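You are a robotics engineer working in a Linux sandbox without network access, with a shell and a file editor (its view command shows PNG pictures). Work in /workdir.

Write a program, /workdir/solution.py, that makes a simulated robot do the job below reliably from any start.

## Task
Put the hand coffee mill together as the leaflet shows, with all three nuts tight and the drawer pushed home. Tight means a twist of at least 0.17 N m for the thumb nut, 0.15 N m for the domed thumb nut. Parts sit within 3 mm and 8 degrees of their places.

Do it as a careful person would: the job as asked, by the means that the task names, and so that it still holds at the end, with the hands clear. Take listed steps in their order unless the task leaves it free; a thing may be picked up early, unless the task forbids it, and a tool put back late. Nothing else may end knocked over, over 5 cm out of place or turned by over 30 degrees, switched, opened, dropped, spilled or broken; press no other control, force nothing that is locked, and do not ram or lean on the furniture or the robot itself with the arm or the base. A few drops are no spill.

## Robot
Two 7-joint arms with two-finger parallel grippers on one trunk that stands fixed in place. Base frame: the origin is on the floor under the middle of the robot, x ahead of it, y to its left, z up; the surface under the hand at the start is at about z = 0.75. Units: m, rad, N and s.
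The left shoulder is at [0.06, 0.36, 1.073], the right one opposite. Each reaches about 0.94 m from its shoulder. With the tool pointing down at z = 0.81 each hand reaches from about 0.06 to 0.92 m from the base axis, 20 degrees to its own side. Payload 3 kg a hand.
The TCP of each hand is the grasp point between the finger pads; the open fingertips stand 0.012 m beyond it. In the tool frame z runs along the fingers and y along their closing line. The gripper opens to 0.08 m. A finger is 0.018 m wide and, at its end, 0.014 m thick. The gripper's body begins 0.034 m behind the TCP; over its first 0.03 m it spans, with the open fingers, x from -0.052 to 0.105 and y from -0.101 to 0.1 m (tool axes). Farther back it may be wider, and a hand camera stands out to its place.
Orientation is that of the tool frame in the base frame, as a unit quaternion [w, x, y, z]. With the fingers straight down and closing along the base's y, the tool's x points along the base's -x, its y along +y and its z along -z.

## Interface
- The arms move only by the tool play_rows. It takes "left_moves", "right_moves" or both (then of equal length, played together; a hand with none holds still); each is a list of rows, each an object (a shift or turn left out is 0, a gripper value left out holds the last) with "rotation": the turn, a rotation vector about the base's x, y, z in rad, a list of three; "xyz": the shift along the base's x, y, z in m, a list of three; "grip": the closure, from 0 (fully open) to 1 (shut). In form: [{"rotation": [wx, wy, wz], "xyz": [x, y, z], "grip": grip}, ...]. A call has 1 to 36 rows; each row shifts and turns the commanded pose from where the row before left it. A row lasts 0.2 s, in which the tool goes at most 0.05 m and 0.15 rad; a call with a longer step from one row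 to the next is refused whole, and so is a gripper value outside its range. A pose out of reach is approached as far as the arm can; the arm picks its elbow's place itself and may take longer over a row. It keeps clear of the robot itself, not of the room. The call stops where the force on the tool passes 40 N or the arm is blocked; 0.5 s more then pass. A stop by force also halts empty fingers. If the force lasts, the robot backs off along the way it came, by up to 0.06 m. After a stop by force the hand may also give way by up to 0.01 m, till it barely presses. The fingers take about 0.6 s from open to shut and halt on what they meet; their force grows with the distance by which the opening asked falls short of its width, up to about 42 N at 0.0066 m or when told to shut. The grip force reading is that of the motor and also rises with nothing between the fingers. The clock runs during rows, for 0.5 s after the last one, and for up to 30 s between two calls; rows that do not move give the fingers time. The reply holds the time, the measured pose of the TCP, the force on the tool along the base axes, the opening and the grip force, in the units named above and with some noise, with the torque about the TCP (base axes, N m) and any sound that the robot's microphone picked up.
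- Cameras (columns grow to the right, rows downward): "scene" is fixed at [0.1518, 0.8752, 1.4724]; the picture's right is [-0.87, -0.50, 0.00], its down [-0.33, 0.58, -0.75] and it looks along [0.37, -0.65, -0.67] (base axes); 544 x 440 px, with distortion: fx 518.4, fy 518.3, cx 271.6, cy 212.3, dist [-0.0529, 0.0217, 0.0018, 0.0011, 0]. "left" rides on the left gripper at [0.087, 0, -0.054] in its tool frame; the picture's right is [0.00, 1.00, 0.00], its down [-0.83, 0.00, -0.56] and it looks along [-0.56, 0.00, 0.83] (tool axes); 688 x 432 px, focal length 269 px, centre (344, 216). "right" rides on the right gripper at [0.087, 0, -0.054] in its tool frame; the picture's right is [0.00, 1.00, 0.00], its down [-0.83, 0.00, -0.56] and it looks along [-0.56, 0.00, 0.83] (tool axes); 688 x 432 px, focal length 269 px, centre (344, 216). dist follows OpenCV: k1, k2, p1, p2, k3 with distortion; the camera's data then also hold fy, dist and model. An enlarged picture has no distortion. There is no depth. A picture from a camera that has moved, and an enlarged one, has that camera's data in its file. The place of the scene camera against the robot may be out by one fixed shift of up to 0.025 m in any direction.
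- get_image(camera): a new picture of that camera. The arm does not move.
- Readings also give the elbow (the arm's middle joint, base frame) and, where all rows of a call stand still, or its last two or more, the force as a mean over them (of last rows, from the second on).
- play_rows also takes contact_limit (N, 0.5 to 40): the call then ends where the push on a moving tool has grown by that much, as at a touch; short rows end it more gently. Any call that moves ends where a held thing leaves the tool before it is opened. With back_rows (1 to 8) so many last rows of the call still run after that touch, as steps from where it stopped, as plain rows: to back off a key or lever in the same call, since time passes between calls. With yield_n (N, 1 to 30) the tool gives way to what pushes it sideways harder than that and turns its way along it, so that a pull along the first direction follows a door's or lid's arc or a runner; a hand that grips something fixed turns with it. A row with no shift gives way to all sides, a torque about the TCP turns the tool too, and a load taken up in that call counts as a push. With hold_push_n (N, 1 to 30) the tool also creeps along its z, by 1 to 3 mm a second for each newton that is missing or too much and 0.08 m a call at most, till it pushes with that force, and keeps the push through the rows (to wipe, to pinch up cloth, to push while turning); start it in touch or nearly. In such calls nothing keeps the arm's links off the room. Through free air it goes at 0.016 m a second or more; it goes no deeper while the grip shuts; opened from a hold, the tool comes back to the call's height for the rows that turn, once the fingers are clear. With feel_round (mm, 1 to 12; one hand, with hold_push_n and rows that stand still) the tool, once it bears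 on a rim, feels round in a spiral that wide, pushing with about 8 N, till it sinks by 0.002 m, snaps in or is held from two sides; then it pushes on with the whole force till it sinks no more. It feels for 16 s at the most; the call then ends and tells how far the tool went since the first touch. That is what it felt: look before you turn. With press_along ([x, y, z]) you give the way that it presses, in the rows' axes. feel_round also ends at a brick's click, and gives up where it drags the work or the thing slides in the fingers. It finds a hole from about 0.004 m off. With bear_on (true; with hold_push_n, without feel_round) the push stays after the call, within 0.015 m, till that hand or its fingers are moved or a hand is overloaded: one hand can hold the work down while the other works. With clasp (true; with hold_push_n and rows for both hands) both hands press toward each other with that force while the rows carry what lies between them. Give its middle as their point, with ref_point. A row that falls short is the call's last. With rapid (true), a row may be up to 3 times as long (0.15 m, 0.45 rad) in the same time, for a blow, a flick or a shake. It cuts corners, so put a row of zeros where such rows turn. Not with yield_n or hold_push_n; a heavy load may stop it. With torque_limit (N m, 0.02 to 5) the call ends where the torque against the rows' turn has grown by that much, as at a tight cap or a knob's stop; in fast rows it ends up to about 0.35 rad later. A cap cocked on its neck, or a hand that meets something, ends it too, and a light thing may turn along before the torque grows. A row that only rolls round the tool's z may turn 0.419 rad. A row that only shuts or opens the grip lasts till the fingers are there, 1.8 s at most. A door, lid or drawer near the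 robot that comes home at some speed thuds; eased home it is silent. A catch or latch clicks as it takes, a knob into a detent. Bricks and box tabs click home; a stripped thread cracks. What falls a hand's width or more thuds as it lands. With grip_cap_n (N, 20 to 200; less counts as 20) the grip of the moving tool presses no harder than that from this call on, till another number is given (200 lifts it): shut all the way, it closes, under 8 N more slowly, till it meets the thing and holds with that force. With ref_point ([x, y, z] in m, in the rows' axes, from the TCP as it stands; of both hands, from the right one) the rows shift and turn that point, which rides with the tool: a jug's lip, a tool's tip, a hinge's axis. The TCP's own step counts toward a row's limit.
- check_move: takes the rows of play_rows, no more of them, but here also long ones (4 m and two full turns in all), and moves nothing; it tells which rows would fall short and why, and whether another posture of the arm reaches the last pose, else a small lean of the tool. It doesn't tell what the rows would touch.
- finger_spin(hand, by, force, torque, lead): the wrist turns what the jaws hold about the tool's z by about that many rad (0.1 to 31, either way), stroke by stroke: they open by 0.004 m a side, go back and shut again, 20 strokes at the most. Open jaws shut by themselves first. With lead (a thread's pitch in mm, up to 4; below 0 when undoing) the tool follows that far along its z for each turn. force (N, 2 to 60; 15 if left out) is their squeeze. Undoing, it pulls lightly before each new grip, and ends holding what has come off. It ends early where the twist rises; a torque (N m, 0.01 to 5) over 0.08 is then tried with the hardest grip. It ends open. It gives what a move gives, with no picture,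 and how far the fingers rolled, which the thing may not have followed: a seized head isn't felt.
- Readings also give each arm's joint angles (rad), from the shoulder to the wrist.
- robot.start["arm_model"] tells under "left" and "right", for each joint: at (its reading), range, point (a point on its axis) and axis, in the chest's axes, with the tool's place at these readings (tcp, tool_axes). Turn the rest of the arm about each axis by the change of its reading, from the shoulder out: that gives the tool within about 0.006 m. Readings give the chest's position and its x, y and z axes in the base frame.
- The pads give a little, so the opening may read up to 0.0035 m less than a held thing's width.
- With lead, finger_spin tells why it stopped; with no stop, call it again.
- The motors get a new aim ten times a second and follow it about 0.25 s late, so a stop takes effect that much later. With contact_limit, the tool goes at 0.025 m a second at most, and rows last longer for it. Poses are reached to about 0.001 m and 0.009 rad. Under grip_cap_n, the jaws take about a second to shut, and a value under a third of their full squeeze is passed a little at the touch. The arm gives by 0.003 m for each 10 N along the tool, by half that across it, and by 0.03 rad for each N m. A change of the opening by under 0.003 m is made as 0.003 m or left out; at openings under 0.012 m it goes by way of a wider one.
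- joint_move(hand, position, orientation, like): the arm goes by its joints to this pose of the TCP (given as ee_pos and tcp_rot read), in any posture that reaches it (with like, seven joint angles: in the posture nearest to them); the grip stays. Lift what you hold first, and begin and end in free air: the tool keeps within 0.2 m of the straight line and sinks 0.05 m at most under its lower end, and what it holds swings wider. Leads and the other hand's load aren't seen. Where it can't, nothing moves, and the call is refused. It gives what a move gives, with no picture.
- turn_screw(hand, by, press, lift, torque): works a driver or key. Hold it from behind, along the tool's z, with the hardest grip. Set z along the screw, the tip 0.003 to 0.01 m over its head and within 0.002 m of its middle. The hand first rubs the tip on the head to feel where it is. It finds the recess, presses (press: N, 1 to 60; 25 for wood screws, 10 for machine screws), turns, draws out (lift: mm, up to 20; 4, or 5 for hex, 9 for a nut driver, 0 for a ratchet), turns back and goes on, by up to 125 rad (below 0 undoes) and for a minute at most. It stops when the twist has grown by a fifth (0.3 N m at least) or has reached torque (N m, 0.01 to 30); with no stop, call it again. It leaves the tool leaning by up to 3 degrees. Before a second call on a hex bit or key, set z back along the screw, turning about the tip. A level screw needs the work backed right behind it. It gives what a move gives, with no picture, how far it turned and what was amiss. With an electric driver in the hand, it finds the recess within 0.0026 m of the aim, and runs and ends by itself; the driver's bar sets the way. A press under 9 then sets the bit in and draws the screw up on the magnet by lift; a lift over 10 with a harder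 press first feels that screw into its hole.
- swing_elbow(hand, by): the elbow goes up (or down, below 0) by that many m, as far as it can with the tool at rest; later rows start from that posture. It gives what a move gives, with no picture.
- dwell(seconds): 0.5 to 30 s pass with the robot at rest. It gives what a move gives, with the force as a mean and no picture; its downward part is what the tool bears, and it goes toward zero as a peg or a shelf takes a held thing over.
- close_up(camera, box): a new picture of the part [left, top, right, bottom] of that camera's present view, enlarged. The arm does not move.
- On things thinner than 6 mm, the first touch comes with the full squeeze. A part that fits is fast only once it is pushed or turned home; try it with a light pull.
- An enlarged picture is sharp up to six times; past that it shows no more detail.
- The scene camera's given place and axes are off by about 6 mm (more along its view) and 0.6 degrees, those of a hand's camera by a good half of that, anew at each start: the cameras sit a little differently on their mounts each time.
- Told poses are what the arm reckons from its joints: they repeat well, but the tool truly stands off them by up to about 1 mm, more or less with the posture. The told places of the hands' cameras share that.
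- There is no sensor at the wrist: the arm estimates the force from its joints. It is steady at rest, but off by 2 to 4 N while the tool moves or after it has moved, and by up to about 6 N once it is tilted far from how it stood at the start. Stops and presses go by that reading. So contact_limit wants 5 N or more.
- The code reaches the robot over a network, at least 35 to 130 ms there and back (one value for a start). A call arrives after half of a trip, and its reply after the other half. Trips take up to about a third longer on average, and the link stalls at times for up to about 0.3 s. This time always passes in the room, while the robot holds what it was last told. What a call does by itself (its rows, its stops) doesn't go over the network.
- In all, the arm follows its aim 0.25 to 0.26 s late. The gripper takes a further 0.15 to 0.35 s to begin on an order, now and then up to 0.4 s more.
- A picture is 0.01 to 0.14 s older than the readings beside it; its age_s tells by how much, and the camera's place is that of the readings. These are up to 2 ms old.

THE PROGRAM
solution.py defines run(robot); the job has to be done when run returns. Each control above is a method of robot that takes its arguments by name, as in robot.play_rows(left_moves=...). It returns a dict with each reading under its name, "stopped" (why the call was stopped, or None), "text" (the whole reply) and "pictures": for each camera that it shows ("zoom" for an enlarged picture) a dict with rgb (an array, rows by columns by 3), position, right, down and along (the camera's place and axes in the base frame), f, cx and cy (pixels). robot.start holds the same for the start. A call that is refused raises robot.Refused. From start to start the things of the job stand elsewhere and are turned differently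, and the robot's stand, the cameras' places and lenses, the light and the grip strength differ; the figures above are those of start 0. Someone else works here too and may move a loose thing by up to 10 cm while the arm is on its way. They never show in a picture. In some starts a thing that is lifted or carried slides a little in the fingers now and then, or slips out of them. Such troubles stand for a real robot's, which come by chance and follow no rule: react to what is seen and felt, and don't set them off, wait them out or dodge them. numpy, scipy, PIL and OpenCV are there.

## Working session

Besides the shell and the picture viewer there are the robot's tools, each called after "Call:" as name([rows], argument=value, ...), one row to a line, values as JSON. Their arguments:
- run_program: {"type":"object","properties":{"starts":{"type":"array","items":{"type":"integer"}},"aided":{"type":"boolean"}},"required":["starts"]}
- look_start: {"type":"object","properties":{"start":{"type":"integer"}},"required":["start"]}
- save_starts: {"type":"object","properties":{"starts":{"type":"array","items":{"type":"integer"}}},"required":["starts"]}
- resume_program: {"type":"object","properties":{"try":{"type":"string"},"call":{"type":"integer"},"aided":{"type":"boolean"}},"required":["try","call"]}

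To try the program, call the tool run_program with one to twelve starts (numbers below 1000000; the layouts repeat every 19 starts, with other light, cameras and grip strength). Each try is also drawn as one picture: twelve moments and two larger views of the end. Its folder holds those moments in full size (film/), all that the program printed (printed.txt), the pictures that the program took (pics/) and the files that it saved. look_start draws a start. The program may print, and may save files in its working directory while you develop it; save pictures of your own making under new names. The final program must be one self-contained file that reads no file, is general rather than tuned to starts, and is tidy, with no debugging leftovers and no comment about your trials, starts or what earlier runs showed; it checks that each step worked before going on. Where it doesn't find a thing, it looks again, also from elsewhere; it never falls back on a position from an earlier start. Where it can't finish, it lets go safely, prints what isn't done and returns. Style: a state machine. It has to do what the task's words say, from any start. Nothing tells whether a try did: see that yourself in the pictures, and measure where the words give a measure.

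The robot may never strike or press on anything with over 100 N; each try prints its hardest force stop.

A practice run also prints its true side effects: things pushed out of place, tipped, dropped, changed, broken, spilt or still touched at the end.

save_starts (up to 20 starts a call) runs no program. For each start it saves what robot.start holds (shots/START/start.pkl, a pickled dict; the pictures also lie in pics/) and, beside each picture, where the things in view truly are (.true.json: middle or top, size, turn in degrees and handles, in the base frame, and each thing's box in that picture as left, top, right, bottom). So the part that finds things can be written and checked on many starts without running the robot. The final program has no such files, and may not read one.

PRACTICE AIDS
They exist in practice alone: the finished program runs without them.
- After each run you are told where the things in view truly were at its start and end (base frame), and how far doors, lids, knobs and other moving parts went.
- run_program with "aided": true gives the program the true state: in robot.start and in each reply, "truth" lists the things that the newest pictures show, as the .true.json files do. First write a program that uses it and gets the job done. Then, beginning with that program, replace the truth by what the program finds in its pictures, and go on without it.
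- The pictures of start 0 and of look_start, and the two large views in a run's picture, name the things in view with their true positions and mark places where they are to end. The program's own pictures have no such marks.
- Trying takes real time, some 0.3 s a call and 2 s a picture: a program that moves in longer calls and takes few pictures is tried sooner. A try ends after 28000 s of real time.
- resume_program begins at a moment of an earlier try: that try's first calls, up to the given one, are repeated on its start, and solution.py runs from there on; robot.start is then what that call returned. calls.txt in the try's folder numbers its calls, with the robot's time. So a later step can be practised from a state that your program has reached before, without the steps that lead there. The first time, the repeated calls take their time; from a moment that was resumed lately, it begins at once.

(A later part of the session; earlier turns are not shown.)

Call:
run_program(starts=[20,21,22,23], aided=true)

```text
start 20: the program ran to its end; ended at 14 s after 19 calls; force stops 0; side effects: none; picture: runs/015_start20/film.png
truly, at the start (base frame, m): mill case middle [0.762, 0.296, 0.802], turned -173.0 degrees; burr spindle middle [0.595, 0.226, 0.808], turned 99.0 degrees; ring burr middle [0.505, 0.416, 0.765], turned 16.0 degrees; hopper middle [0.659, 0.554, 0.777], turned 93.0 degrees; thrust collar middle [0.67, 0.421, 0.754], turned 147.0 degrees; crank middle [0.773, 0.015, 0.769], turned 175.0 degrees; grounds drawer middle [0.533, 0.05, 0.771], turned 93.0 degrees; thumb nut middle [0.58, 0.327, 0.759], turned 117.0 degrees; thumb nut middle [0.576, 0.43, 0.759], turned 60.0 degrees; domed thumb nut middle [0.565, 0.162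, 0.76], turned -77.0 degrees
truly, at the end (base frame, m): mill case middle [0.762, 0.296, 0.802], turned -173.0 degrees; burr spindle middle [0.595, 0.226, 0.808], turned 99.0 degrees; ring burr middle [0.505, 0.416, 0.765], turned 16.0 degrees; hopper middle [0.659, 0.554, 0.777], turned 93.0 degrees; thrust collar middle [0.67, 0.421, 0.754], turned 147.0 degrees; crank middle [0.773, 0.015, 0.769], turned 175.0 degrees; grounds drawer middle [0.533, 0.05, 0.771], turned 93.0 degrees; thumb nut middle [0.58, 0.327, 0.759], turned 117.0 degrees; thumb nut middle [0.576, 0.43, 0.759], turned 60.0 degrees; domed thumb nut middle [0.565, 0.162, 0.76], turned -77.0 degrees; mill leaflet middle [0.967, 0.31, 0.883], turned -90.0 degrees
   jm t 2.6 p [0.3498, -0.4505, 1.1497] F [-1.8, 0.1, -0.6] M [0.08, 0.02, -0.22] open 0.08 0.1 q [-0.29, -0.83, -0.01, 2.59, -0.0, 1.38, -0.3] | None {}
   jm t 4.8 p [0.4736, 0.4199, 1.1138] F [1.3, 1.0, -0.3] M [-0.05, 0.23, 0.1] open 0.08 0.1 q [-0.12, -0.13, 0.0, 2.06, -0.05, 1.66, -0.11] | None {}
   jm t 7.8 p [0.4741, 0.081, 1.113] F [0.5, 0.3, 1.4] M [-0.02, -0.12, 0.18] open 0.08 0.0 q [0.5, 0.08, -0.0, 1.83, 0.22, 1.64, 0.47] | None {}
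   jm t 13.5 p [0.6667, 0.2514, 1.1132] F [-0.7, 0.5, 2.4] M [-0.04, -0.11, -0.1] open 0.08 0.0 q [0.28, -0.02, -0.1, 2.14, -0.16, 0.58, -2.84] | None {}

start 21: the program ran to its end; ended at 16 s after 19 calls; force stops 0; side effects: none; picture: runs/015_start21/film.png
truly, at the start (base frame, m): mill case middle [0.657, 0.207, 0.802], turned -170.0 degrees; burr spindle middle [0.522, 0.325, 0.808], turned -53.0 degrees; ring burr middle [0.606, 0.409, 0.765], turned 15.0 degrees; hopper middle [0.667, 0.592, 0.777], turned 137.0 degrees; thrust collar middle [0.682, 0.371, 0.754], turned 58.0 degrees; crank middle [0.429, 0.275, 0.769], turned -64.0 degrees; grounds drawer middle [0.849, -0.067, 0.771], turned -55.0 degrees; thumb nut middle [0.673, 0.05, 0.759], turned 152.0 degrees; thumb nut middle [0.471, 0.05, 0.759], turned 157.0 degrees; domed thumb nut middle [0.604, -0.068, 0.76], turned 22.0 degrees; vanilla syrup middle [0.628, -0.165, 0.816], turned -84.0 degrees; mint syrup middle [0.558, -0.24, 0.816], turned -87.0 degrees; cherry syrup middle [0.718, -0.245, 0.816], turned -98.0 degrees
truly, at the end (base frame, m): mill case middle [0.657, 0.207, 0.802], turned -170.0 degrees; burr spindle middle [0.522, 0.325, 0.808], turned -53.0 degrees; ring burr middle [0.606, 0.409, 0.765], turned 15.0 degrees; hopper middle [0.667, 0.592, 0.777], turned 137.0 degrees; thrust collar middle [0.682, 0.371, 0.754], turned 58.0 degrees; crank middle [0.429, 0.275, 0.769], turned -64.0 degrees; grounds drawer middle [0.849, -0.067, 0.771], turned -55.0 degrees; thumb nut middle [0.673, 0.05, 0.759], turned 152.0 degrees; thumb nut middle [0.471, 0.05, 0.759], turned 157.0 degrees; domed thumb nut middle [0.604, -0.068, 0.76], turned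 22.0 degrees; mill leaflet middle [0.915, 0.261, 0.883], turned -90.0 degrees
   jm t 2.8 p [0.3493, -0.4498, 1.1503] F [-0.1, -1.0, 0.1] M [0.18, -0.07, 0.03] open 0.0799 0.1 q [-0.29, -0.83, -0.01, 2.59, -0.0, 1.39, -0.29] | None {}
   jm t 4.8 p [0.474, 0.4199, 1.1135] F [-1.1, 0.3, 0.5] M [0.08, -0.37, -0.24] open 0.0799 0.0 q [-0.14, -0.13, 0.02, 2.06, -0.05, 1.66, -0.11] | None {}
   jm t 8.1 p [0.4741, 0.0813, 1.1137] F [0.2, 0.0, 0.0] M [0.31, -0.09, -0.03] open 0.0799 0.1 q [0.45, 0.08, 0.05, 1.83, 0.21, 1.64, 0.48] | None {}
   jm t 15.0 p [0.666, 0.2503, 1.1133] F [1.8, 1.3, -1.2] M [-0.15, -0.32, -0.07] open 0.0799 0.1 q [0.24, -0.02, -0.05, 2.13, -0.15, 0.58, -2.84] | None {}

start 22: the program ran to its end; ended at 13 s after 19 calls; force stops 0; side effects: none; picture: runs/015_start22/film.png
truly, at the start (base frame, m): mill case middle [0.664, 0.262, 0.802], turned -85.0 degrees; burr spindle middle [0.655, 0.105, 0.808], turned -68.0 degrees; ring burr middle [0.533, 0.33, 0.765], turned -1.0 degrees; hopper middle [0.692, 0.539, 0.777], turned 176.0 degrees; thrust collar middle [0.766, 0.393, 0.754], turned 95.0 degrees; crank middle [0.72, 0.065, 0.769], turned -95.0 degrees; grounds drawer middle [0.492, 0.065, 0.771], turned -1.0 degrees; thumb nut middle [0.666, -0.007, 0.759], turned 155.0 degrees; thumb nut middle [0.785, 0.035, 0.759], turned 41.0 degrees; domed thumb nut middle [0.573, 0.389, 0.76], turned 84.0 degrees; vanilla syrup middle [0.628, -0.165, 0.816], turned -84.0 degrees; mint syrup middle [0.558, -0.24, 0.816], turned -87.0 degrees; cherry syrup middle [0.718, -0.245, 0.816], turned -98.0 degrees
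truly, at the end (base frame, m): mill case middle [0.664, 0.262, 0.802], turned -85.0 degrees; burr spindle middle [0.655, 0.105, 0.808], turned -68.0 degrees; ring burr middle [0.533, 0.33, 0.765], turned -1.0 degrees; hopper middle [0.692, 0.539, 0.777], turned 176.0 degrees; thrust collar middle [0.766, 0.393, 0.754], turned 95.0 degrees; crank middle [0.72, 0.065, 0.769], turned -95.0 degrees; grounds drawer middle [0.492, 0.065, 0.771], turned -1.0 degrees; thumb nut middle [0.666, -0.007, 0.759], turned 155.0 degrees; thumb nut middle [0.785, 0.035, 0.759], turned 41.0 degrees; domed thumb nut middle [0.573, 0.389, 0.76], turned 84.0 degrees; mill leaflet middle [0.917, 0.26, 0.883], turned -90.0 degrees
   jm t 2.7 p [0.3493, -0.4502, 1.1502] F [1.9, 0.0, 1.7] M [-0.11, 0.25, 0.06] open 0.08 0.2 q [-0.29, -0.83, -0.01, 2.59, -0.01, 1.38, -0.29] | None {}
   jm t 4.4 p [0.4741, 0.4197, 1.1132] F [1.1, -0.9, -0.3] M [0.21, 0.07, -0.14] open 0.08 0.1 q [-0.12, -0.13, 0.01, 2.06, -0.05, 1.66, -0.11] | None {}
   jm t 6.8 p [0.4736, 0.0793, 1.1139] F [-1.5, -1.2, 1.2] M [0.24, -0.37, 0.02] open 0.08 0.1 q [0.47, 0.08, 0.03, 1.83, 0.22, 1.64, 0.48] | None {}
   jm t 12.7 p [0.666, 0.2496, 1.1133] F [0.0, 0.1, -2.2] M [-0.12, -0.4, 0.15] open 0.08 0.1 q [0.26, -0.02, -0.07, 2.13, -0.15, 0.59, -2.84] | None {}

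start 23: the program ran to its end; ended at 14 s after 19 calls; force stops 0; side effects: none; picture: runs/015_start23/film.png
truly, at the start (base frame, m): mill case middle [0.695, 0.293, 0.802], turned 57.0 degrees; burr spindle middle [0.625, 0.599, 0.808], turned 93.0 degrees; ring burr middle [0.5, 0.31, 0.765], turned -161.0 degrees; hopper middle [0.429, 0.484, 0.777], turned 103.0 degrees; thrust collar middle [0.529, 0.22, 0.754], turned -83.0 degrees; crank middle [0.621, 0.076, 0.769], turned 99.0 degrees; grounds drawer middle [0.472, 0.026, 0.771], turned 129.0 degrees; thumb nut middle [0.775, 0.089, 0.759], turned -76.0 degrees; thumb nut middle [0.725, 0.098, 0.759], turned 93.0 degrees; domed thumb nut middle [0.464, 0.207, 0.76], turned -128.0 degrees; vanilla syrup middle [0.628, -0.165, 0.816], turned -84.0 degrees; mint syrup middle [0.558, -0.24, 0.816], turned -87.0 degrees; cherry syrup middle [0.718, -0.245, 0.816], turned -98.0 degrees
truly, at the end (base frame, m): mill case middle [0.695, 0.293, 0.802], turned 57.0 degrees; burr spindle middle [0.625, 0.599, 0.808], turned 93.0 degrees; ring burr middle [0.5, 0.31, 0.765], turned -161.0 degrees; hopper middle [0.429, 0.484, 0.777], turned 103.0 degrees; thrust collar middle [0.529, 0.22, 0.754], turned -83.0 degrees; crank middle [0.621, 0.076, 0.769], turned 99.0 degrees; grounds drawer middle [0.472, 0.026, 0.771], turned 129.0 degrees; thumb nut middle [0.775, 0.089, 0.759], turned -76.0 degrees; thumb nut middle [0.725, 0.098, 0.759], turned 93.0 degrees; domed thumb nut middle [0.464, 0.207, 0.76], turned -128.0 degrees; mill leaflet middle [0.919, 0.238, 0.883], turned -89.0 degrees
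   jm t 2.6 p [0.3497, -0.4504, 1.1501] F [0.3, -0.7, 0.2] M [0.09, 0.17, -0.04] open 0.0799 0.0 q [-0.29, -0.83, -0.01, 2.59, -0.01, 1.38, -0.29] | None {}
   jm t 4.0 p [0.4737, 0.4199, 1.1132] F [0.3, -0.9, 0.2] M [0.02, -0.04, 0.08] open 0.0799 0.2 q [-0.1, -0.13, -0.02, 2.06, -0.05, 1.66, -0.11] | None {}
   jm t 6.8 p [0.4745, 0.081, 1.1135] F [-1.1, -0.5, -0.3] M [0.02, -0.13, 0.1] open 0.0799 0.1 q [0.48, 0.08, 0.03, 1.83, 0.21, 1.64, 0.48] | None {}
   jm t 13.2 p [0.6657, 0.2503, 1.1132] F [-0.7, 1.3, -1.5] M [0.02, -0.45, 0.0] open 0.0799 0.1 q [0.26, -0.02, -0.07, 2.14, -0.15, 0.58, -2.85] | None {}
```

```bash
cd /workdir; ls runs; cat runs/015_start20/printed.txt | cut -c1-200; ls -la --time-style=full-iso runs/01[5-8]*/survey.pk
```

```text
002_start0
003_start0
004_start0
005_start0
006_start0
007_start0
008_start0
009_start0
010_start0
011_start0
012_start0
013_start19
014_start19
015_start20
015_start21
015_start22
015_start23
   jm t 2.6 p [0.3498, -0.4505, 1.1497] F [-1.8, 0.1, -0.6] M [0.08, 0.02, -0.22] open 0.08 0.1 q [-0.29, -0.83, -0.01, 2.59, -0.0, 1.38, -0.3] | None {}
   jm t 4.8 p [0.4736, 0.4199, 1.1138] F [1.3, 1.0, -0.3] M [-0.05, 0.23, 0.1] open 0.08 0.1 q [-0.12, -0.13, 0.0, 2.06, -0.05, 1.66, -0.11] | None {}
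   jm t 7.8 p [0.4741, 0.081, 1.113] F [0.5, 0.3, 1.4] M [-0.02, -0.12, 0.18] open 0.08 0.0 q [0.5, 0.08, -0.0, 1.83, 0.22, 1.64, 0.47] | None {}
   jm t 13.5 p [0.6667, 0.2514, 1.1132] F [-0.7, 0.5, 2.4] M [-0.04, -0.11, -0.1] open 0.08 0.0 q [0.28, -0.02, -0.1, 2.14, -0.16, 0.58, -2.84] | None {}
-rw-r--r-- 1 agent agent 6054179 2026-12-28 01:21:43.172178072 +0000 runs/015_start20/survey.pk
-rw-r--r-- 1 agent agent 4517869 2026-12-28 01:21:44.189163330 +0000 runs/015_start21/survey.pk
-rw-r--r-- 1 agent agent 5528068 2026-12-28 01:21:42.549895592 +0000 runs/015_start22/survey.pk
-rw-r--r-- 1 agent agent 6230441 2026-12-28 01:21:43.598521557 +0000 runs/015_start23/survey.pk
```

Call:
run_program(starts=[24,25,26,27,28,29,30,31], aided=true)

```text
start 24: the program ran to its end; ended at 13 s after 19 calls; force stops 0; side effects: none; picture: runs/016_start24/film.png
truly, at the start (base frame, m): mill case middle [0.617, 0.328, 0.802], turned 152.0 degrees; burr spindle middle [0.708, 0.544, 0.808], turned -82.0 degrees; ring burr middle [0.615, 0.507, 0.765], turned -117.0 degrees; hopper middle [0.535, 0.667, 0.777], turned -180.0 degrees; thrust collar middle [0.528, 0.469, 0.754], turned 42.0 degrees; crank middle [0.655, -0.032, 0.769], turned 22.0 degrees; grounds drawer middle [0.574, 0.121, 0.771], turned 131.0 degrees; thumb nut middle [0.709, 0.17, 0.759], turned -158.0 degrees; thumb nut middle [0.709, 0.039, 0.759], turned -53.0 degrees; domed thumb nut middle [0.452, 0.155, 0.76], turned -129.0 degrees; vanilla syrup middle [0.578, -0.115, 0.816], turned -84.0 degrees; mint syrup middle [0.508, -0.19, 0.816], turned -87.0 degrees; cherry syrup middle [0.668, -0.195, 0.816], turned -98.0 degrees
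truly, at the end (base frame, m): mill case middle [0.617, 0.328, 0.802], turned 152.0 degrees; burr spindle middle [0.708, 0.544, 0.808], turned -82.0 degrees; ring burr middle [0.615, 0.507, 0.765], turned -117.0 degrees; hopper middle [0.535, 0.667, 0.777], turned -180.0 degrees; thrust collar middle [0.528, 0.469, 0.754], turned 42.0 degrees; crank middle [0.655, -0.032, 0.769], turned 22.0 degrees; grounds drawer middle [0.574, 0.121, 0.771], turned 131.0 degrees; thumb nut middle [0.709, 0.17, 0.759], turned -158.0 degrees; thumb nut middle [0.709, 0.039, 0.759], turned -53.0 degrees; domed thumb nut middle [0.452, 0.155, 0.76], turned -129.0 degrees; mill leaflet middle [0.864, 0.309, 0.883], turned -92.0 degrees; syrup stand middle [0.563, -0.38, 0.767], turned -90.0 degrees
   jm t 2.3 p [0.3498, -0.4501, 1.1504] F [0.6, -0.3, 1.1] M [0.15, 0.02, 0.19] open 0.0801 0.0 q [-0.29, -0.83, -0.01, 2.58, -0.01, 1.38, -0.3] | None {}
   jm t 4.1 p [0.4739, 0.4201, 1.1135] F [2.1, -0.4, -1.0] M [-0.08, 0.17, -0.03] open 0.0801 0.1 q [-0.08, -0.13, -0.03, 2.06, -0.06, 1.66, -0.11] | None {}
   jm t 6.9 p [0.4744, 0.0813, 1.1136] F [1.7, 0.6, -2.2] M [-0.27, 0.34, -0.04] open 0.0801 0.0 q [0.48, 0.08, 0.02, 1.83, 0.21, 1.64, 0.47] | None {}
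   jm t 13.1 p [0.6663, 0.2502, 1.1129] F [0.4, -0.8, -0.5] M [-0.05, -0.13, 0.02] open 0.0801 0.1 q [0.27, -0.02, -0.08, 2.14, -0.16, 0.58, -2.84] | None {}

start 25: the program ran to its end; ended at 14 s after 19 calls; force stops 0; side effects: none; picture: runs/016_start25/film.png
truly, at the start (base frame, m): mill case middle [0.637, 0.263, 0.802], turned 174.0 degrees; burr spindle middle [0.763, 0.351, 0.808], turned 81.0 degrees; ring burr middle [0.601, 0.442, 0.765], turned 147.0 degrees; hopper middle [0.657, 0.597, 0.777], turned 120.0 degrees; thrust collar middle [0.51, 0.36, 0.754], turned 87.0 degrees; crank middle [0.706, 0.038, 0.769], turned 77.0 degrees; grounds drawer middle [0.356, 0.166, 0.771], turned -57.0 degrees; thumb nut middle [0.427, 0.376, 0.759], turned 166.0 degrees; thumb nut middle [0.593, 0.109, 0.759], turned 106.0 degrees; domed thumb nut middle [0.483, 0.094, 0.76], turned -20.0 degrees; vanilla syrup middle [0.628, -0.165, 0.816], turned -84.0 degrees; mint syrup middle [0.558, -0.24, 0.816], turned -87.0 degrees; cherry syrup middle [0.718, -0.245, 0.816], turned -98.0 degrees
truly, at the end (base frame, m): mill case middle [0.637, 0.263, 0.802], turned 174.0 degrees; burr spindle middle [0.763, 0.351, 0.808], turned 81.0 degrees; ring burr middle [0.601, 0.442, 0.765], turned 147.0 degrees; hopper middle [0.657, 0.597, 0.777], turned 120.0 degrees; thrust collar middle [0.51, 0.36, 0.754], turned 87.0 degrees; crank middle [0.706, 0.038, 0.769], turned 77.0 degrees; grounds drawer middle [0.356, 0.166, 0.771], turned -57.0 degrees; thumb nut middle [0.427, 0.376, 0.759], turned 166.0 degrees; thumb nut middle [0.593, 0.109, 0.759], turned 106.0 degrees; domed thumb nut middle [0.483, 0.094, 0.76], turned -20.0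 degrees; mill leaflet middle [0.917, 0.26, 0.883], turned -90.0 degrees
   jm t 2.3 p [0.3499, -0.4503, 1.1502] F [-1.0, 2.4, 1.5] M [-0.19, -0.34, -0.03] open 0.0801 0.0 q [-0.29, -0.83, -0.01, 2.58, -0.01, 1.38, -0.3] | None {}
   jm t 4.2 p [0.4737, 0.4196, 1.114] F [-1.3, -0.6, 0.3] M [0.08, -0.04, -0.14] open 0.0801 0.0 q [-0.12, -0.13, 0.0, 2.06, -0.05, 1.66, -0.11] | None {}
   jm t 7.0 p [0.4745, 0.0807, 1.1132] F [-0.9, -1.7, 1.6] M [0.2, -0.18, -0.11] open 0.0801 0.0 q [0.48, 0.08, 0.02, 1.83, 0.21, 1.64, 0.47] | None {}
   jm t 13.4 p [0.6662, 0.2495, 1.1132] F [-2.6, 1.2, 1.3] M [0.01, -0.04, -0.06] open 0.0801 0.0 q [0.26, -0.02, -0.08, 2.14, -0.15, 0.57, -2.84] | None {}

start 26: the program ran to its end; ended at 15 s after 19 calls; force stops 0; side effects: none; picture: runs/016_start26/film.png
truly, at the start (base frame, m): mill case middle [0.664, 0.305, 0.802], turned -91.0 degrees; burr spindle middle [0.491, 0.161, 0.808], turned 61.0 degrees; ring burr middle [0.405, 0.332, 0.765], turned 172.0 degrees; hopper middle [0.556, 0.62, 0.777], turned -159.0 degrees; thrust collar middle [0.493, 0.504, 0.754], turned 127.0 degrees; crank middle [0.602, 0.159, 0.769], turned 14.0 degrees; grounds drawer middle [0.536, 0.014, 0.771], turned -82.0 degrees; thumb nut middle [0.698, 0.181, 0.759], turned -101.0 degrees; thumb nut middle [0.533, 0.359, 0.759], turned 137.0 degrees; domed thumb nut middle [0.662, 0.425, 0.76], turned 1.0 degrees; vanilla syrup middle [0.578, -0.115, 0.816], turned -84.0 degrees; mint syrup middle [0.508, -0.19, 0.816], turned -87.0 degrees; cherry syrup middle [0.668, -0.195, 0.816], turned -98.0 degrees
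truly, at the end (base frame, m): mill case middle [0.664, 0.305, 0.802], turned -91.0 degrees; burr spindle middle [0.491, 0.161, 0.808], turned 61.0 degrees; ring burr middle [0.405, 0.332, 0.765], turned 172.0 degrees; hopper middle [0.556, 0.62, 0.777], turned -159.0 degrees; thrust collar middle [0.493, 0.504, 0.754], turned 127.0 degrees; crank middle [0.602, 0.159, 0.769], turned 14.0 degrees; grounds drawer middle [0.536, 0.014, 0.771], turned -82.0 degrees; thumb nut middle [0.698, 0.181, 0.759], turned -101.0 degrees; thumb nut middle [0.533, 0.359, 0.759], turned 137.0 degrees; domed thumb nut middle [0.662, 0.425, 0.76], turned 1.0 degrees; mill leaflet middle [0.867, 0.344, 0.883], turned -88.0 degrees; syrup stand middle [0.563, -0.38, 0.767], turned -90.0 degrees
   jm t 2.6 p [0.35, -0.4505, 1.15] F [0.3, -0.2, -0.7] M [0.07, 0.1, -0.11] open 0.08 0.2 q [-0.29, -0.83, -0.01, 2.59, -0.01, 1.38, -0.29] | None {}
   jm t 5.0 p [0.4726, 0.4211, 1.1136] F [0.8, -1.2, -0.2] M [0.07, -0.08, -0.13] open 0.08 0.0 q [-0.12, -0.13, 0.0, 2.06, -0.05, 1.66, -0.11] | None {}
   jm t 7.5 p [0.4734, 0.0801, 1.1132] F [0.9, -1.0, 0.1] M [0.02, -0.06, -0.08] open 0.08 0.0 q [0.46, 0.08, 0.04, 1.83, 0.21, 1.64, 0.48] | None {}
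   jm t 14.1 p [0.6656, 0.2504, 1.1137] F [-0.5, -0.8, -0.4] M [0.07, -0.19, -0.18] open 0.08 0.0 q [0.25, -0.02, -0.06, 2.14, -0.15, 0.58, -2.84] | None {}

start 27: the program ran to its end; ended at 12 s after 19 calls; force stops 0; side effects: none; picture: runs/016_start27/film.png
truly, at the start (base frame, m): mill case middle [0.653, 0.28, 0.802], turned -175.0 degrees; burr spindle middle [0.664, 0.585, 0.808], turned 23.0 degrees; ring burr middle [0.4, 0.496, 0.765], turned -156.0 degrees; hopper middle [0.552, 0.527, 0.777], turned 106.0 degrees; thrust collar middle [0.392, 0.213, 0.754], turned -82.0 degrees; crank middle [0.74, 0.078, 0.769], turned -101.0 degrees; grounds drawer middle [0.571, 0.037, 0.771], turned -49.0 degrees; thumb nut middle [0.473, 0.291, 0.759], turned -128.0 degrees; thumb nut middle [0.868, 0.042, 0.759], turned 15.0 degrees; domed thumb nut middle [0.528, 0.368, 0.76], turned -127.0 degrees; vanilla syrup middle [0.578, -0.115, 0.816], turned -84.0 degrees; mint syrup middle [0.508, -0.19, 0.816], turned -87.0 degrees; cherry syrup middle [0.668, -0.195, 0.816], turned -98.0 degrees
truly, at the end (base frame, m): mill case middle [0.653, 0.28, 0.802], turned -175.0 degrees; burr spindle middle [0.664, 0.585, 0.808], turned 23.0 degrees; ring burr middle [0.4, 0.496, 0.765], turned -156.0 degrees; hopper middle [0.552, 0.527, 0.777], turned 106.0 degrees; thrust collar middle [0.392, 0.213, 0.754], turned -82.0 degrees; crank middle [0.74, 0.078, 0.769], turned -101.0 degrees; grounds drawer middle [0.571, 0.037, 0.771], turned -49.0 degrees; thumb nut middle [0.473, 0.291, 0.759], turned -128.0 degrees; thumb nut middle [0.868, 0.042, 0.759], turned 15.0 degrees; domed thumb nut middle [0.528, 0.368, 0.76], turned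 -127.0 degrees; mill leaflet middle [0.85, 0.38, 0.883], turned -91.0 degrees; syrup stand middle [0.563, -0.38, 0.767], turned -90.0 degrees
   jm t 2.4 p [0.3497, -0.4504, 1.1505] F [-0.3, -1.0, 0.9] M [0.19, 0.02, -0.08] open 0.0799 0.1 q [-0.29, -0.83, -0.01, 2.58, -0.01, 1.39, -0.29] | None {}
   jm t 4.0 p [0.4742, 0.4197, 1.1133] F [-0.8, 1.3, 1.9] M [0.01, -0.17, 0.01] open 0.0799 0.1 q [-0.14, -0.13, 0.03, 2.06, -0.05, 1.66, -0.11] | None {}
   jm t 6.2 p [0.4742, 0.0798, 1.1131] F [0.6, 1.5, 1.5] M [-0.17, 0.02, -0.12] open 0.0799 0.0 q [0.48, 0.08, 0.03, 1.83, 0.22, 1.64, 0.48] | None {}
   jm t 11.7 p [0.6659, 0.2505, 1.1128] F [-1.2, -0.2, 0.3] M [-0.01, -0.14, -0.07] open 0.0799 0.1 q [0.26, -0.02, -0.07, 2.14, -0.15, 0.58, -2.84] | None {}

start 28: the program ran to its end; ended at 13 s after 19 calls; force stops 0; side effects: none; picture: runs/016_start28/film.png
truly, at the start (base frame, m): mill case middle [0.723, 0.198, 0.802], turned 180.0 degrees; burr spindle middle [0.481, 0.362, 0.808], turned -2.0 degrees; ring burr middle [0.582, 0.101, 0.765], turned -14.0 degrees; hopper middle [0.736, 0.598, 0.777], turned -10.0 degrees; thrust collar middle [0.685, 0.444, 0.754], turned 11.0 degrees; crank middle [0.741, -0.005, 0.769], turned 42.0 degrees; grounds drawer middle [0.456, -0.057, 0.771], turned -168.0 degrees; thumb nut middle [0.531, 0.238, 0.759], turned 32.0 degrees; thumb nut middle [0.6, -0.035, 0.759], turned -155.0 degrees; domed thumb nut middle [0.72, 0.08, 0.76], turned 45.0 degrees; vanilla syrup middle [0.628, -0.165, 0.816], turned -84.0 degrees; mint syrup middle [0.558, -0.24, 0.816], turned -87.0 degrees; cherry syrup middle [0.718, -0.245, 0.816], turned -98.0 degrees; syrup stand middle [0.613, -0.43, 0.767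], turned -90.0 degrees
truly, at the end (base frame, m): mill case middle [0.723, 0.198, 0.802], turned 180.0 degrees; burr spindle middle [0.481, 0.362, 0.808], turned -2.0 degrees; ring burr middle [0.582, 0.101, 0.765], turned -14.0 degrees; hopper middle [0.736, 0.598, 0.777], turned -10.0 degrees; thrust collar middle [0.685, 0.444, 0.754], turned 11.0 degrees; crank middle [0.741, -0.005, 0.769], turned 42.0 degrees; grounds drawer middle [0.456, -0.057, 0.771], turned -168.0 degrees; thumb nut middle [0.531, 0.238, 0.759], turned 32.0 degrees; thumb nut middle [0.6, -0.035, 0.759], turned -155.0 degrees; domed thumb nut middle [0.72, 0.08, 0.76], turned 45.0 degrees; mill leaflet middle [0.914, 0.292, 0.883], turned -89.0 degrees
   jm t 2.2 p [0.3501, -0.4503, 1.1502] F [-0.8, 0.7, -0.3] M [0.06, 0.03, -0.03] open 0.0801 0.1 q [-0.29, -0.83, -0.01, 2.59, -0.01, 1.38, -0.3] | None {}
   jm t 3.5 p [0.4741, 0.4204, 1.1136] F [0.1, -1.6, 0.5] M [0.3, -0.02, 0.16] open 0.0801 0.2 q [-0.08, -0.13, -0.04, 2.06, -0.05, 1.66, -0.11] | None {}
   jm t 6.2 p [0.4742, 0.0814, 1.1136] F [0.5, -2.1, -2.0] M [0.19, 0.11, 0.03] open 0.0801 0.0 q [0.48, 0.08, 0.02, 1.83, 0.21, 1.64, 0.48] | None {}
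   jm t 12.5 p [0.6663, 0.2496, 1.1139] F [1.9, -1.3, -3.1] M [0.0, -0.18, 0.07] open 0.0801 0.0 q [0.27, -0.02, -0.08, 2.13, -0.16, 0.58, -2.84] | None {}

start 29: the program ran to its end; ended at 13 s after 19 calls; force stops 0; side effects: none; picture: runs/016_start29/film.png
truly, at the start (base frame, m): mill case middle [0.477, 0.32, 0.802], turned 66.0 degrees; burr spindle middle [0.635, 0.338, 0.808], turned 35.0 degrees; ring burr middle [0.578, 0.495, 0.765], turned 65.0 degrees; hopper middle [0.567, 0.638, 0.777], turned 164.0 degrees; thrust collar middle [0.697, 0.328, 0.754], turned 158.0 degrees; crank middle [0.634, 0.175, 0.769], turned -64.0 degrees; grounds drawer middle [0.532, 0.03, 0.771], turned -81.0 degrees; thumb nut middle [0.406, 0.469, 0.759], turned 98.0 degrees; thumb nut middle [0.418, 0.158, 0.759], turned -83.0 degrees; domed thumb nut middle [0.696, 0.057, 0.76], turned 70.0 degrees; vanilla syrup middle [0.578, -0.115, 0.816], turned -84.0 degrees; cherry syrup middle [0.668, -0.195, 0.816], turned -98.0 degrees; mint syrup middle [0.508, -0.19, 0.816], turned -87.0 degrees; mill leaflet middle [0.862, 0.224, 0.883], turned -91.0 degrees
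truly, at the end (base frame, m): mill case middle [0.477, 0.32, 0.802], turned 66.0 degrees; burr spindle middle [0.635, 0.338, 0.808], turned 35.0 degrees; ring burr middle [0.578, 0.495, 0.765], turned 65.0 degrees; hopper middle [0.567, 0.638, 0.777], turned 164.0 degrees; thrust collar middle [0.697, 0.328, 0.754], turned 158.0 degrees; crank middle [0.634, 0.175, 0.769], turned -64.0 degrees; grounds drawer middle [0.532, 0.03, 0.771], turned -81.0 degrees; thumb nut middle [0.406, 0.469, 0.759], turned 98.0 degrees; thumb nut middle [0.418, 0.158, 0.759], turned -83.0 degrees; domed thumb nut middle [0.696, 0.057, 0.76], turned 70.0 degrees; mill leaflet middle [0.862, 0.224, 0.883], turned -91.0 degrees; syrup stand middle [0.563, -0.38, 0.767], turned -90.0 degrees
   jm t 2.7 p [0.3499, -0.4503, 1.1493] F [-0.6, -0.9, 1.2] M [0.2, 0.02, 0.08] open 0.0801 0.0 q [-0.29, -0.83, -0.01, 2.59, -0.01, 1.38, -0.29] | None {}
   jm t 4.7 p [0.4744, 0.4197, 1.1134] F [0.1, -1.7, 1.1] M [0.18, 0.0, -0.1] open 0.0801 0.1 q [-0.13, -0.13, 0.01, 2.06, -0.04, 1.66, -0.11] | None {}
   jm t 7.0 p [0.4738, 0.0802, 1.1136] F [1.1, 1.2, 0.2] M [0.06, -0.02, 0.01] open 0.0801 0.1 q [0.5, 0.08, 0.01, 1.83, 0.21, 1.64, 0.47] | None {}
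   jm t 12.7 p [0.6661, 0.2501, 1.1138] F [0.7, -1.1, 0.0] M [0.21, -0.11, 0.01] open 0.0801 0.0 q [0.28, -0.02, -0.09, 2.14, -0.15, 0.58, -2.84] | None {}

start 30: the program ran to its end; ended at 14 s after 19 calls; force stops 0; side effects: none; picture: runs/016_start30/film.png
truly, at the start (base frame, m): mill case middle [0.501, 0.2, 0.802], turned -36.0 degrees; burr spindle middle [0.661, 0.185, 0.808], turned -13.0 degrees; ring burr middle [0.548, 0.358, 0.765], turned 151.0 degrees; hopper middle [0.648, 0.518, 0.777], turned 3.0 degrees; thrust collar middle [0.444, 0.381, 0.754], turned -127.0 degrees; crank middle [0.788, 0.001, 0.769], turned -2.0 degrees; grounds drawer middle [0.584, -0.015, 0.771], turned -28.0 degrees; thumb nut middle [0.711, 0.08, 0.759], turned -140.0 degrees; thumb nut middle [0.722, 0.281, 0.759], turned -88.0 degrees; domed thumb nut middle [0.65, 0.269, 0.76], turned 163.0 degrees; vanilla syrup middle [0.628, -0.165, 0.816], turned -84.0 degrees; cherry syrup middle [0.718, -0.245, 0.816], turned -98.0 degrees; mint syrup middle [0.558, -0.24, 0.816], turned -87.0 degrees
truly, at the end (base frame, m): mill case middle [0.501, 0.2, 0.802], turned -36.0 degrees; burr spindle middle [0.661, 0.185, 0.808], turned -13.0 degrees; ring burr middle [0.548, 0.358, 0.765], turned 151.0 degrees; hopper middle [0.648, 0.518, 0.777], turned 3.0 degrees; thrust collar middle [0.444, 0.381, 0.754], turned -127.0 degrees; crank middle [0.788, 0.001, 0.769], turned -2.0 degrees; grounds drawer middle [0.584, -0.015, 0.771], turned -28.0 degrees; thumb nut middle [0.711, 0.08, 0.759], turned -140.0 degrees; thumb nut middle [0.722, 0.281, 0.759], turned -88.0 degrees; domed thumb nut middle [0.65, 0.269, 0.76], turned 163.0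 degrees; mill leaflet middle [0.903, 0.285, 0.883], turned -87.0 degrees
   jm t 2.9 p [0.3493, -0.4501, 1.1505] F [-0.7, -1.6, 0.1] M [0.08, 0.07, -0.04] open 0.0799 0.1 q [-0.29, -0.83, -0.01, 2.59, -0.01, 1.38, -0.29] | None {}
   jm t 4.7 p [0.4743, 0.4206, 1.1136] F [1.8, -4.5, 0.0] M [0.12, 0.55, -0.08] open 0.0799 0.1 q [-0.07, -0.13, -0.04, 2.06, -0.06, 1.66, -0.1] | None {}
   jm t 7.4 p [0.474, 0.081, 1.1133] F [1.7, -4.2, -1.2] M [0.28, 0.49, 0.06] open 0.0799 0.0 q [0.47, 0.08, 0.03, 1.83, 0.22, 1.64, 0.47] | None {}
   jm t 13.7 p [0.6662, 0.2505, 1.1129] F [0.2, 1.5, -0.6] M [-0.33, 0.09, -0.24] open 0.0799 0.1 q [0.26, -0.02, -0.07, 2.14, -0.16, 0.57, -2.84] | None {}

start 31: the program ran to its end; ended at 14 s after 19 calls; force stops 0; side effects: none; picture: runs/016_start31/film.png
truly, at the start (base frame, m): mill case middle [0.674, 0.265, 0.802], turned -91.0 degrees; burr spindle middle [0.66, 0.425, 0.808], turned -68.0 degrees; ring burr middle [0.517, 0.307, 0.765], turned 50.0 degrees; hopper middle [0.47, 0.475, 0.777], turned -114.0 degrees; thrust collar middle [0.595, 0.621, 0.754], turned 26.0 degrees; crank middle [0.562, 0.144, 0.769], turned -174.0 degrees; grounds drawer middle [0.575, -0.047, 0.771], turned -110.0 degrees; thumb nut middle [0.618, 0.053, 0.759], turned -152.0 degrees; thumb nut middle [0.378, 0.188, 0.759], turned -50.0 degrees; domed thumb nut middle [0.693, 0.153, 0.76], turned 162.0 degrees; vanilla syrup middle [0.628, -0.165, 0.816], turned -84.0 degrees; mint syrup middle [0.558, -0.24, 0.816], turned -87.0 degrees; cherry syrup middle [0.718, -0.245, 0.816], turned -98.0 degrees; mill leaflet middle [0.908, 0.239, 0.883], turned -90.0 degrees
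truly, at the end (base frame, m): mill case middle [0.674, 0.265, 0.802], turned -91.0 degrees; burr spindle middle [0.66, 0.425, 0.808], turned -68.0 degrees; ring burr middle [0.517, 0.307, 0.765], turned 50.0 degrees; hopper middle [0.47, 0.475, 0.777], turned -114.0 degrees; thrust collar middle [0.595, 0.621, 0.754], turned 26.0 degrees; crank middle [0.562, 0.144, 0.769], turned -174.0 degrees; grounds drawer middle [0.575, -0.047, 0.771], turned -110.0 degrees; thumb nut middle [0.618, 0.053, 0.759], turned -152.0 degrees; thumb nut middle [0.378, 0.188, 0.759], turned -50.0 degrees; domed thumb nut middle [0.693, 0.153, 0.76], turned 162.0 degrees; mill leaflet middle [0.908, 0.239, 0.883], turned -90.0 degrees
   jm t 2.8 p [0.3498, -0.4503, 1.1503] F [0.2, 0.6, -0.7] M [0.01, -0.05, 0.37] open 0.0799 0.1 q [-0.29, -0.83, -0.01, 2.59, -0.01, 1.38, -0.3] | None {}
   jm t 4.5 p [0.4738, 0.4199, 1.1135] F [-0.4, 1.3, 0.8] M [-0.47, 0.02, 0.28] open 0.0799 0.0 q [-0.13, -0.13, 0.01, 2.06, -0.05, 1.66, -0.11] | None {}
   jm t 7.3 p [0.4741, 0.0811, 1.1137] F [-0.5, 1.3, 0.8] M [-0.36, -0.09, 0.3] open 0.0799 0.0 q [0.45, 0.08, 0.05, 1.83, 0.21, 1.64, 0.48] | None {}
   jm t 13.5 p [0.6667, 0.25, 1.1135] F [-0.4, -0.5, 0.8] M [-0.03, -0.19, 0.12] open 0.0799 0.0 q [0.24, -0.02, -0.05, 2.14, -0.16, 0.58, -2.84] | None {}
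```

```bash
cd /workdir; cat > dev/sv.py <<'EOF'
import pickle,glob,cv2,numpy as np
def load(s):
    f=sorted(glob.glob(f'/workdir/runs/*_start{s}/survey.pk'))[-1]
    out,t0=pickle.load(open(f,'rb'))
    for d in out: d['rgb']=cv2.imdecode(d['rgb'],1)
    T={}
    for t in t0+[t for d in out for t in d.get('truth',[])]: T[(t['name'],tuple(t['centre']))]=t
    return out,list(T.values())
EOF
python3 - <<'EOF'
import sys; sys.path.insert(0,'/workdir/dev')
from sv import *
out,T=load(21)
rows=[]
for k in range(3):
    t=[d['rgb'][:,:,::-1] for d in out[5*k:5*k+4]]
    rows.append(np.vstack([np.hstack(t[:2]),np.hstack(t[2:])]))
    print([(round(d['f']),round(d['cx']),round(d['cy']),np.round(d['along'],3).tolist()) for d in out[5*k:5*k+5]])
cv2.imwrite('/workdir/m1.png',np.vstack(rows[:2])); cv2.imwrite('/workdir/m2.png',rows[2])
print([t for t in T if 'leaf' in t['name']])
EOF
```

```text
[(538, 688, 432, [0.138, 0.002, -0.99]), (538, 0, 432, [0.138, 0.002, -0.99]), (538, 688, 0, [0.138, 0.002, -0.99]), (538, 0, 0, [0.138, 0.002, -0.99]), (269, 344, 216, [0.138, 0.002, -0.99])]
[(538, 688, 432, [0.142, -0.002, -0.99]), (538, 0, 432, [0.142, -0.002, -0.99]), (538, 688, 0, [0.142, -0.002, -0.99]), (538, 0, 0, [0.142, -0.002, -0.99]), (269, 344, 216, [0.142, -0.002, -0.99])]
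[(538, 688, 432, [-0.141, -0.004, -0.99]), (538, 0, 432, [-0.142, -0.004, -0.99]), (538, 688, 0, [-0.142, -0.004, -0.99]), (538, 0, 0, [-0.142, -0.004, -0.99]), (269, 344, 216, [-0.142, -0.004, -0.99])]
[{'name': 'mill leaflet', 'centre': [0.915, 0.261, 0.883], 'size': [0.42, 0.193, 0.265], 'yaw': -90.0, 'tilt': 0, 'foot_top_z': [0.75, 1.015]}]
```

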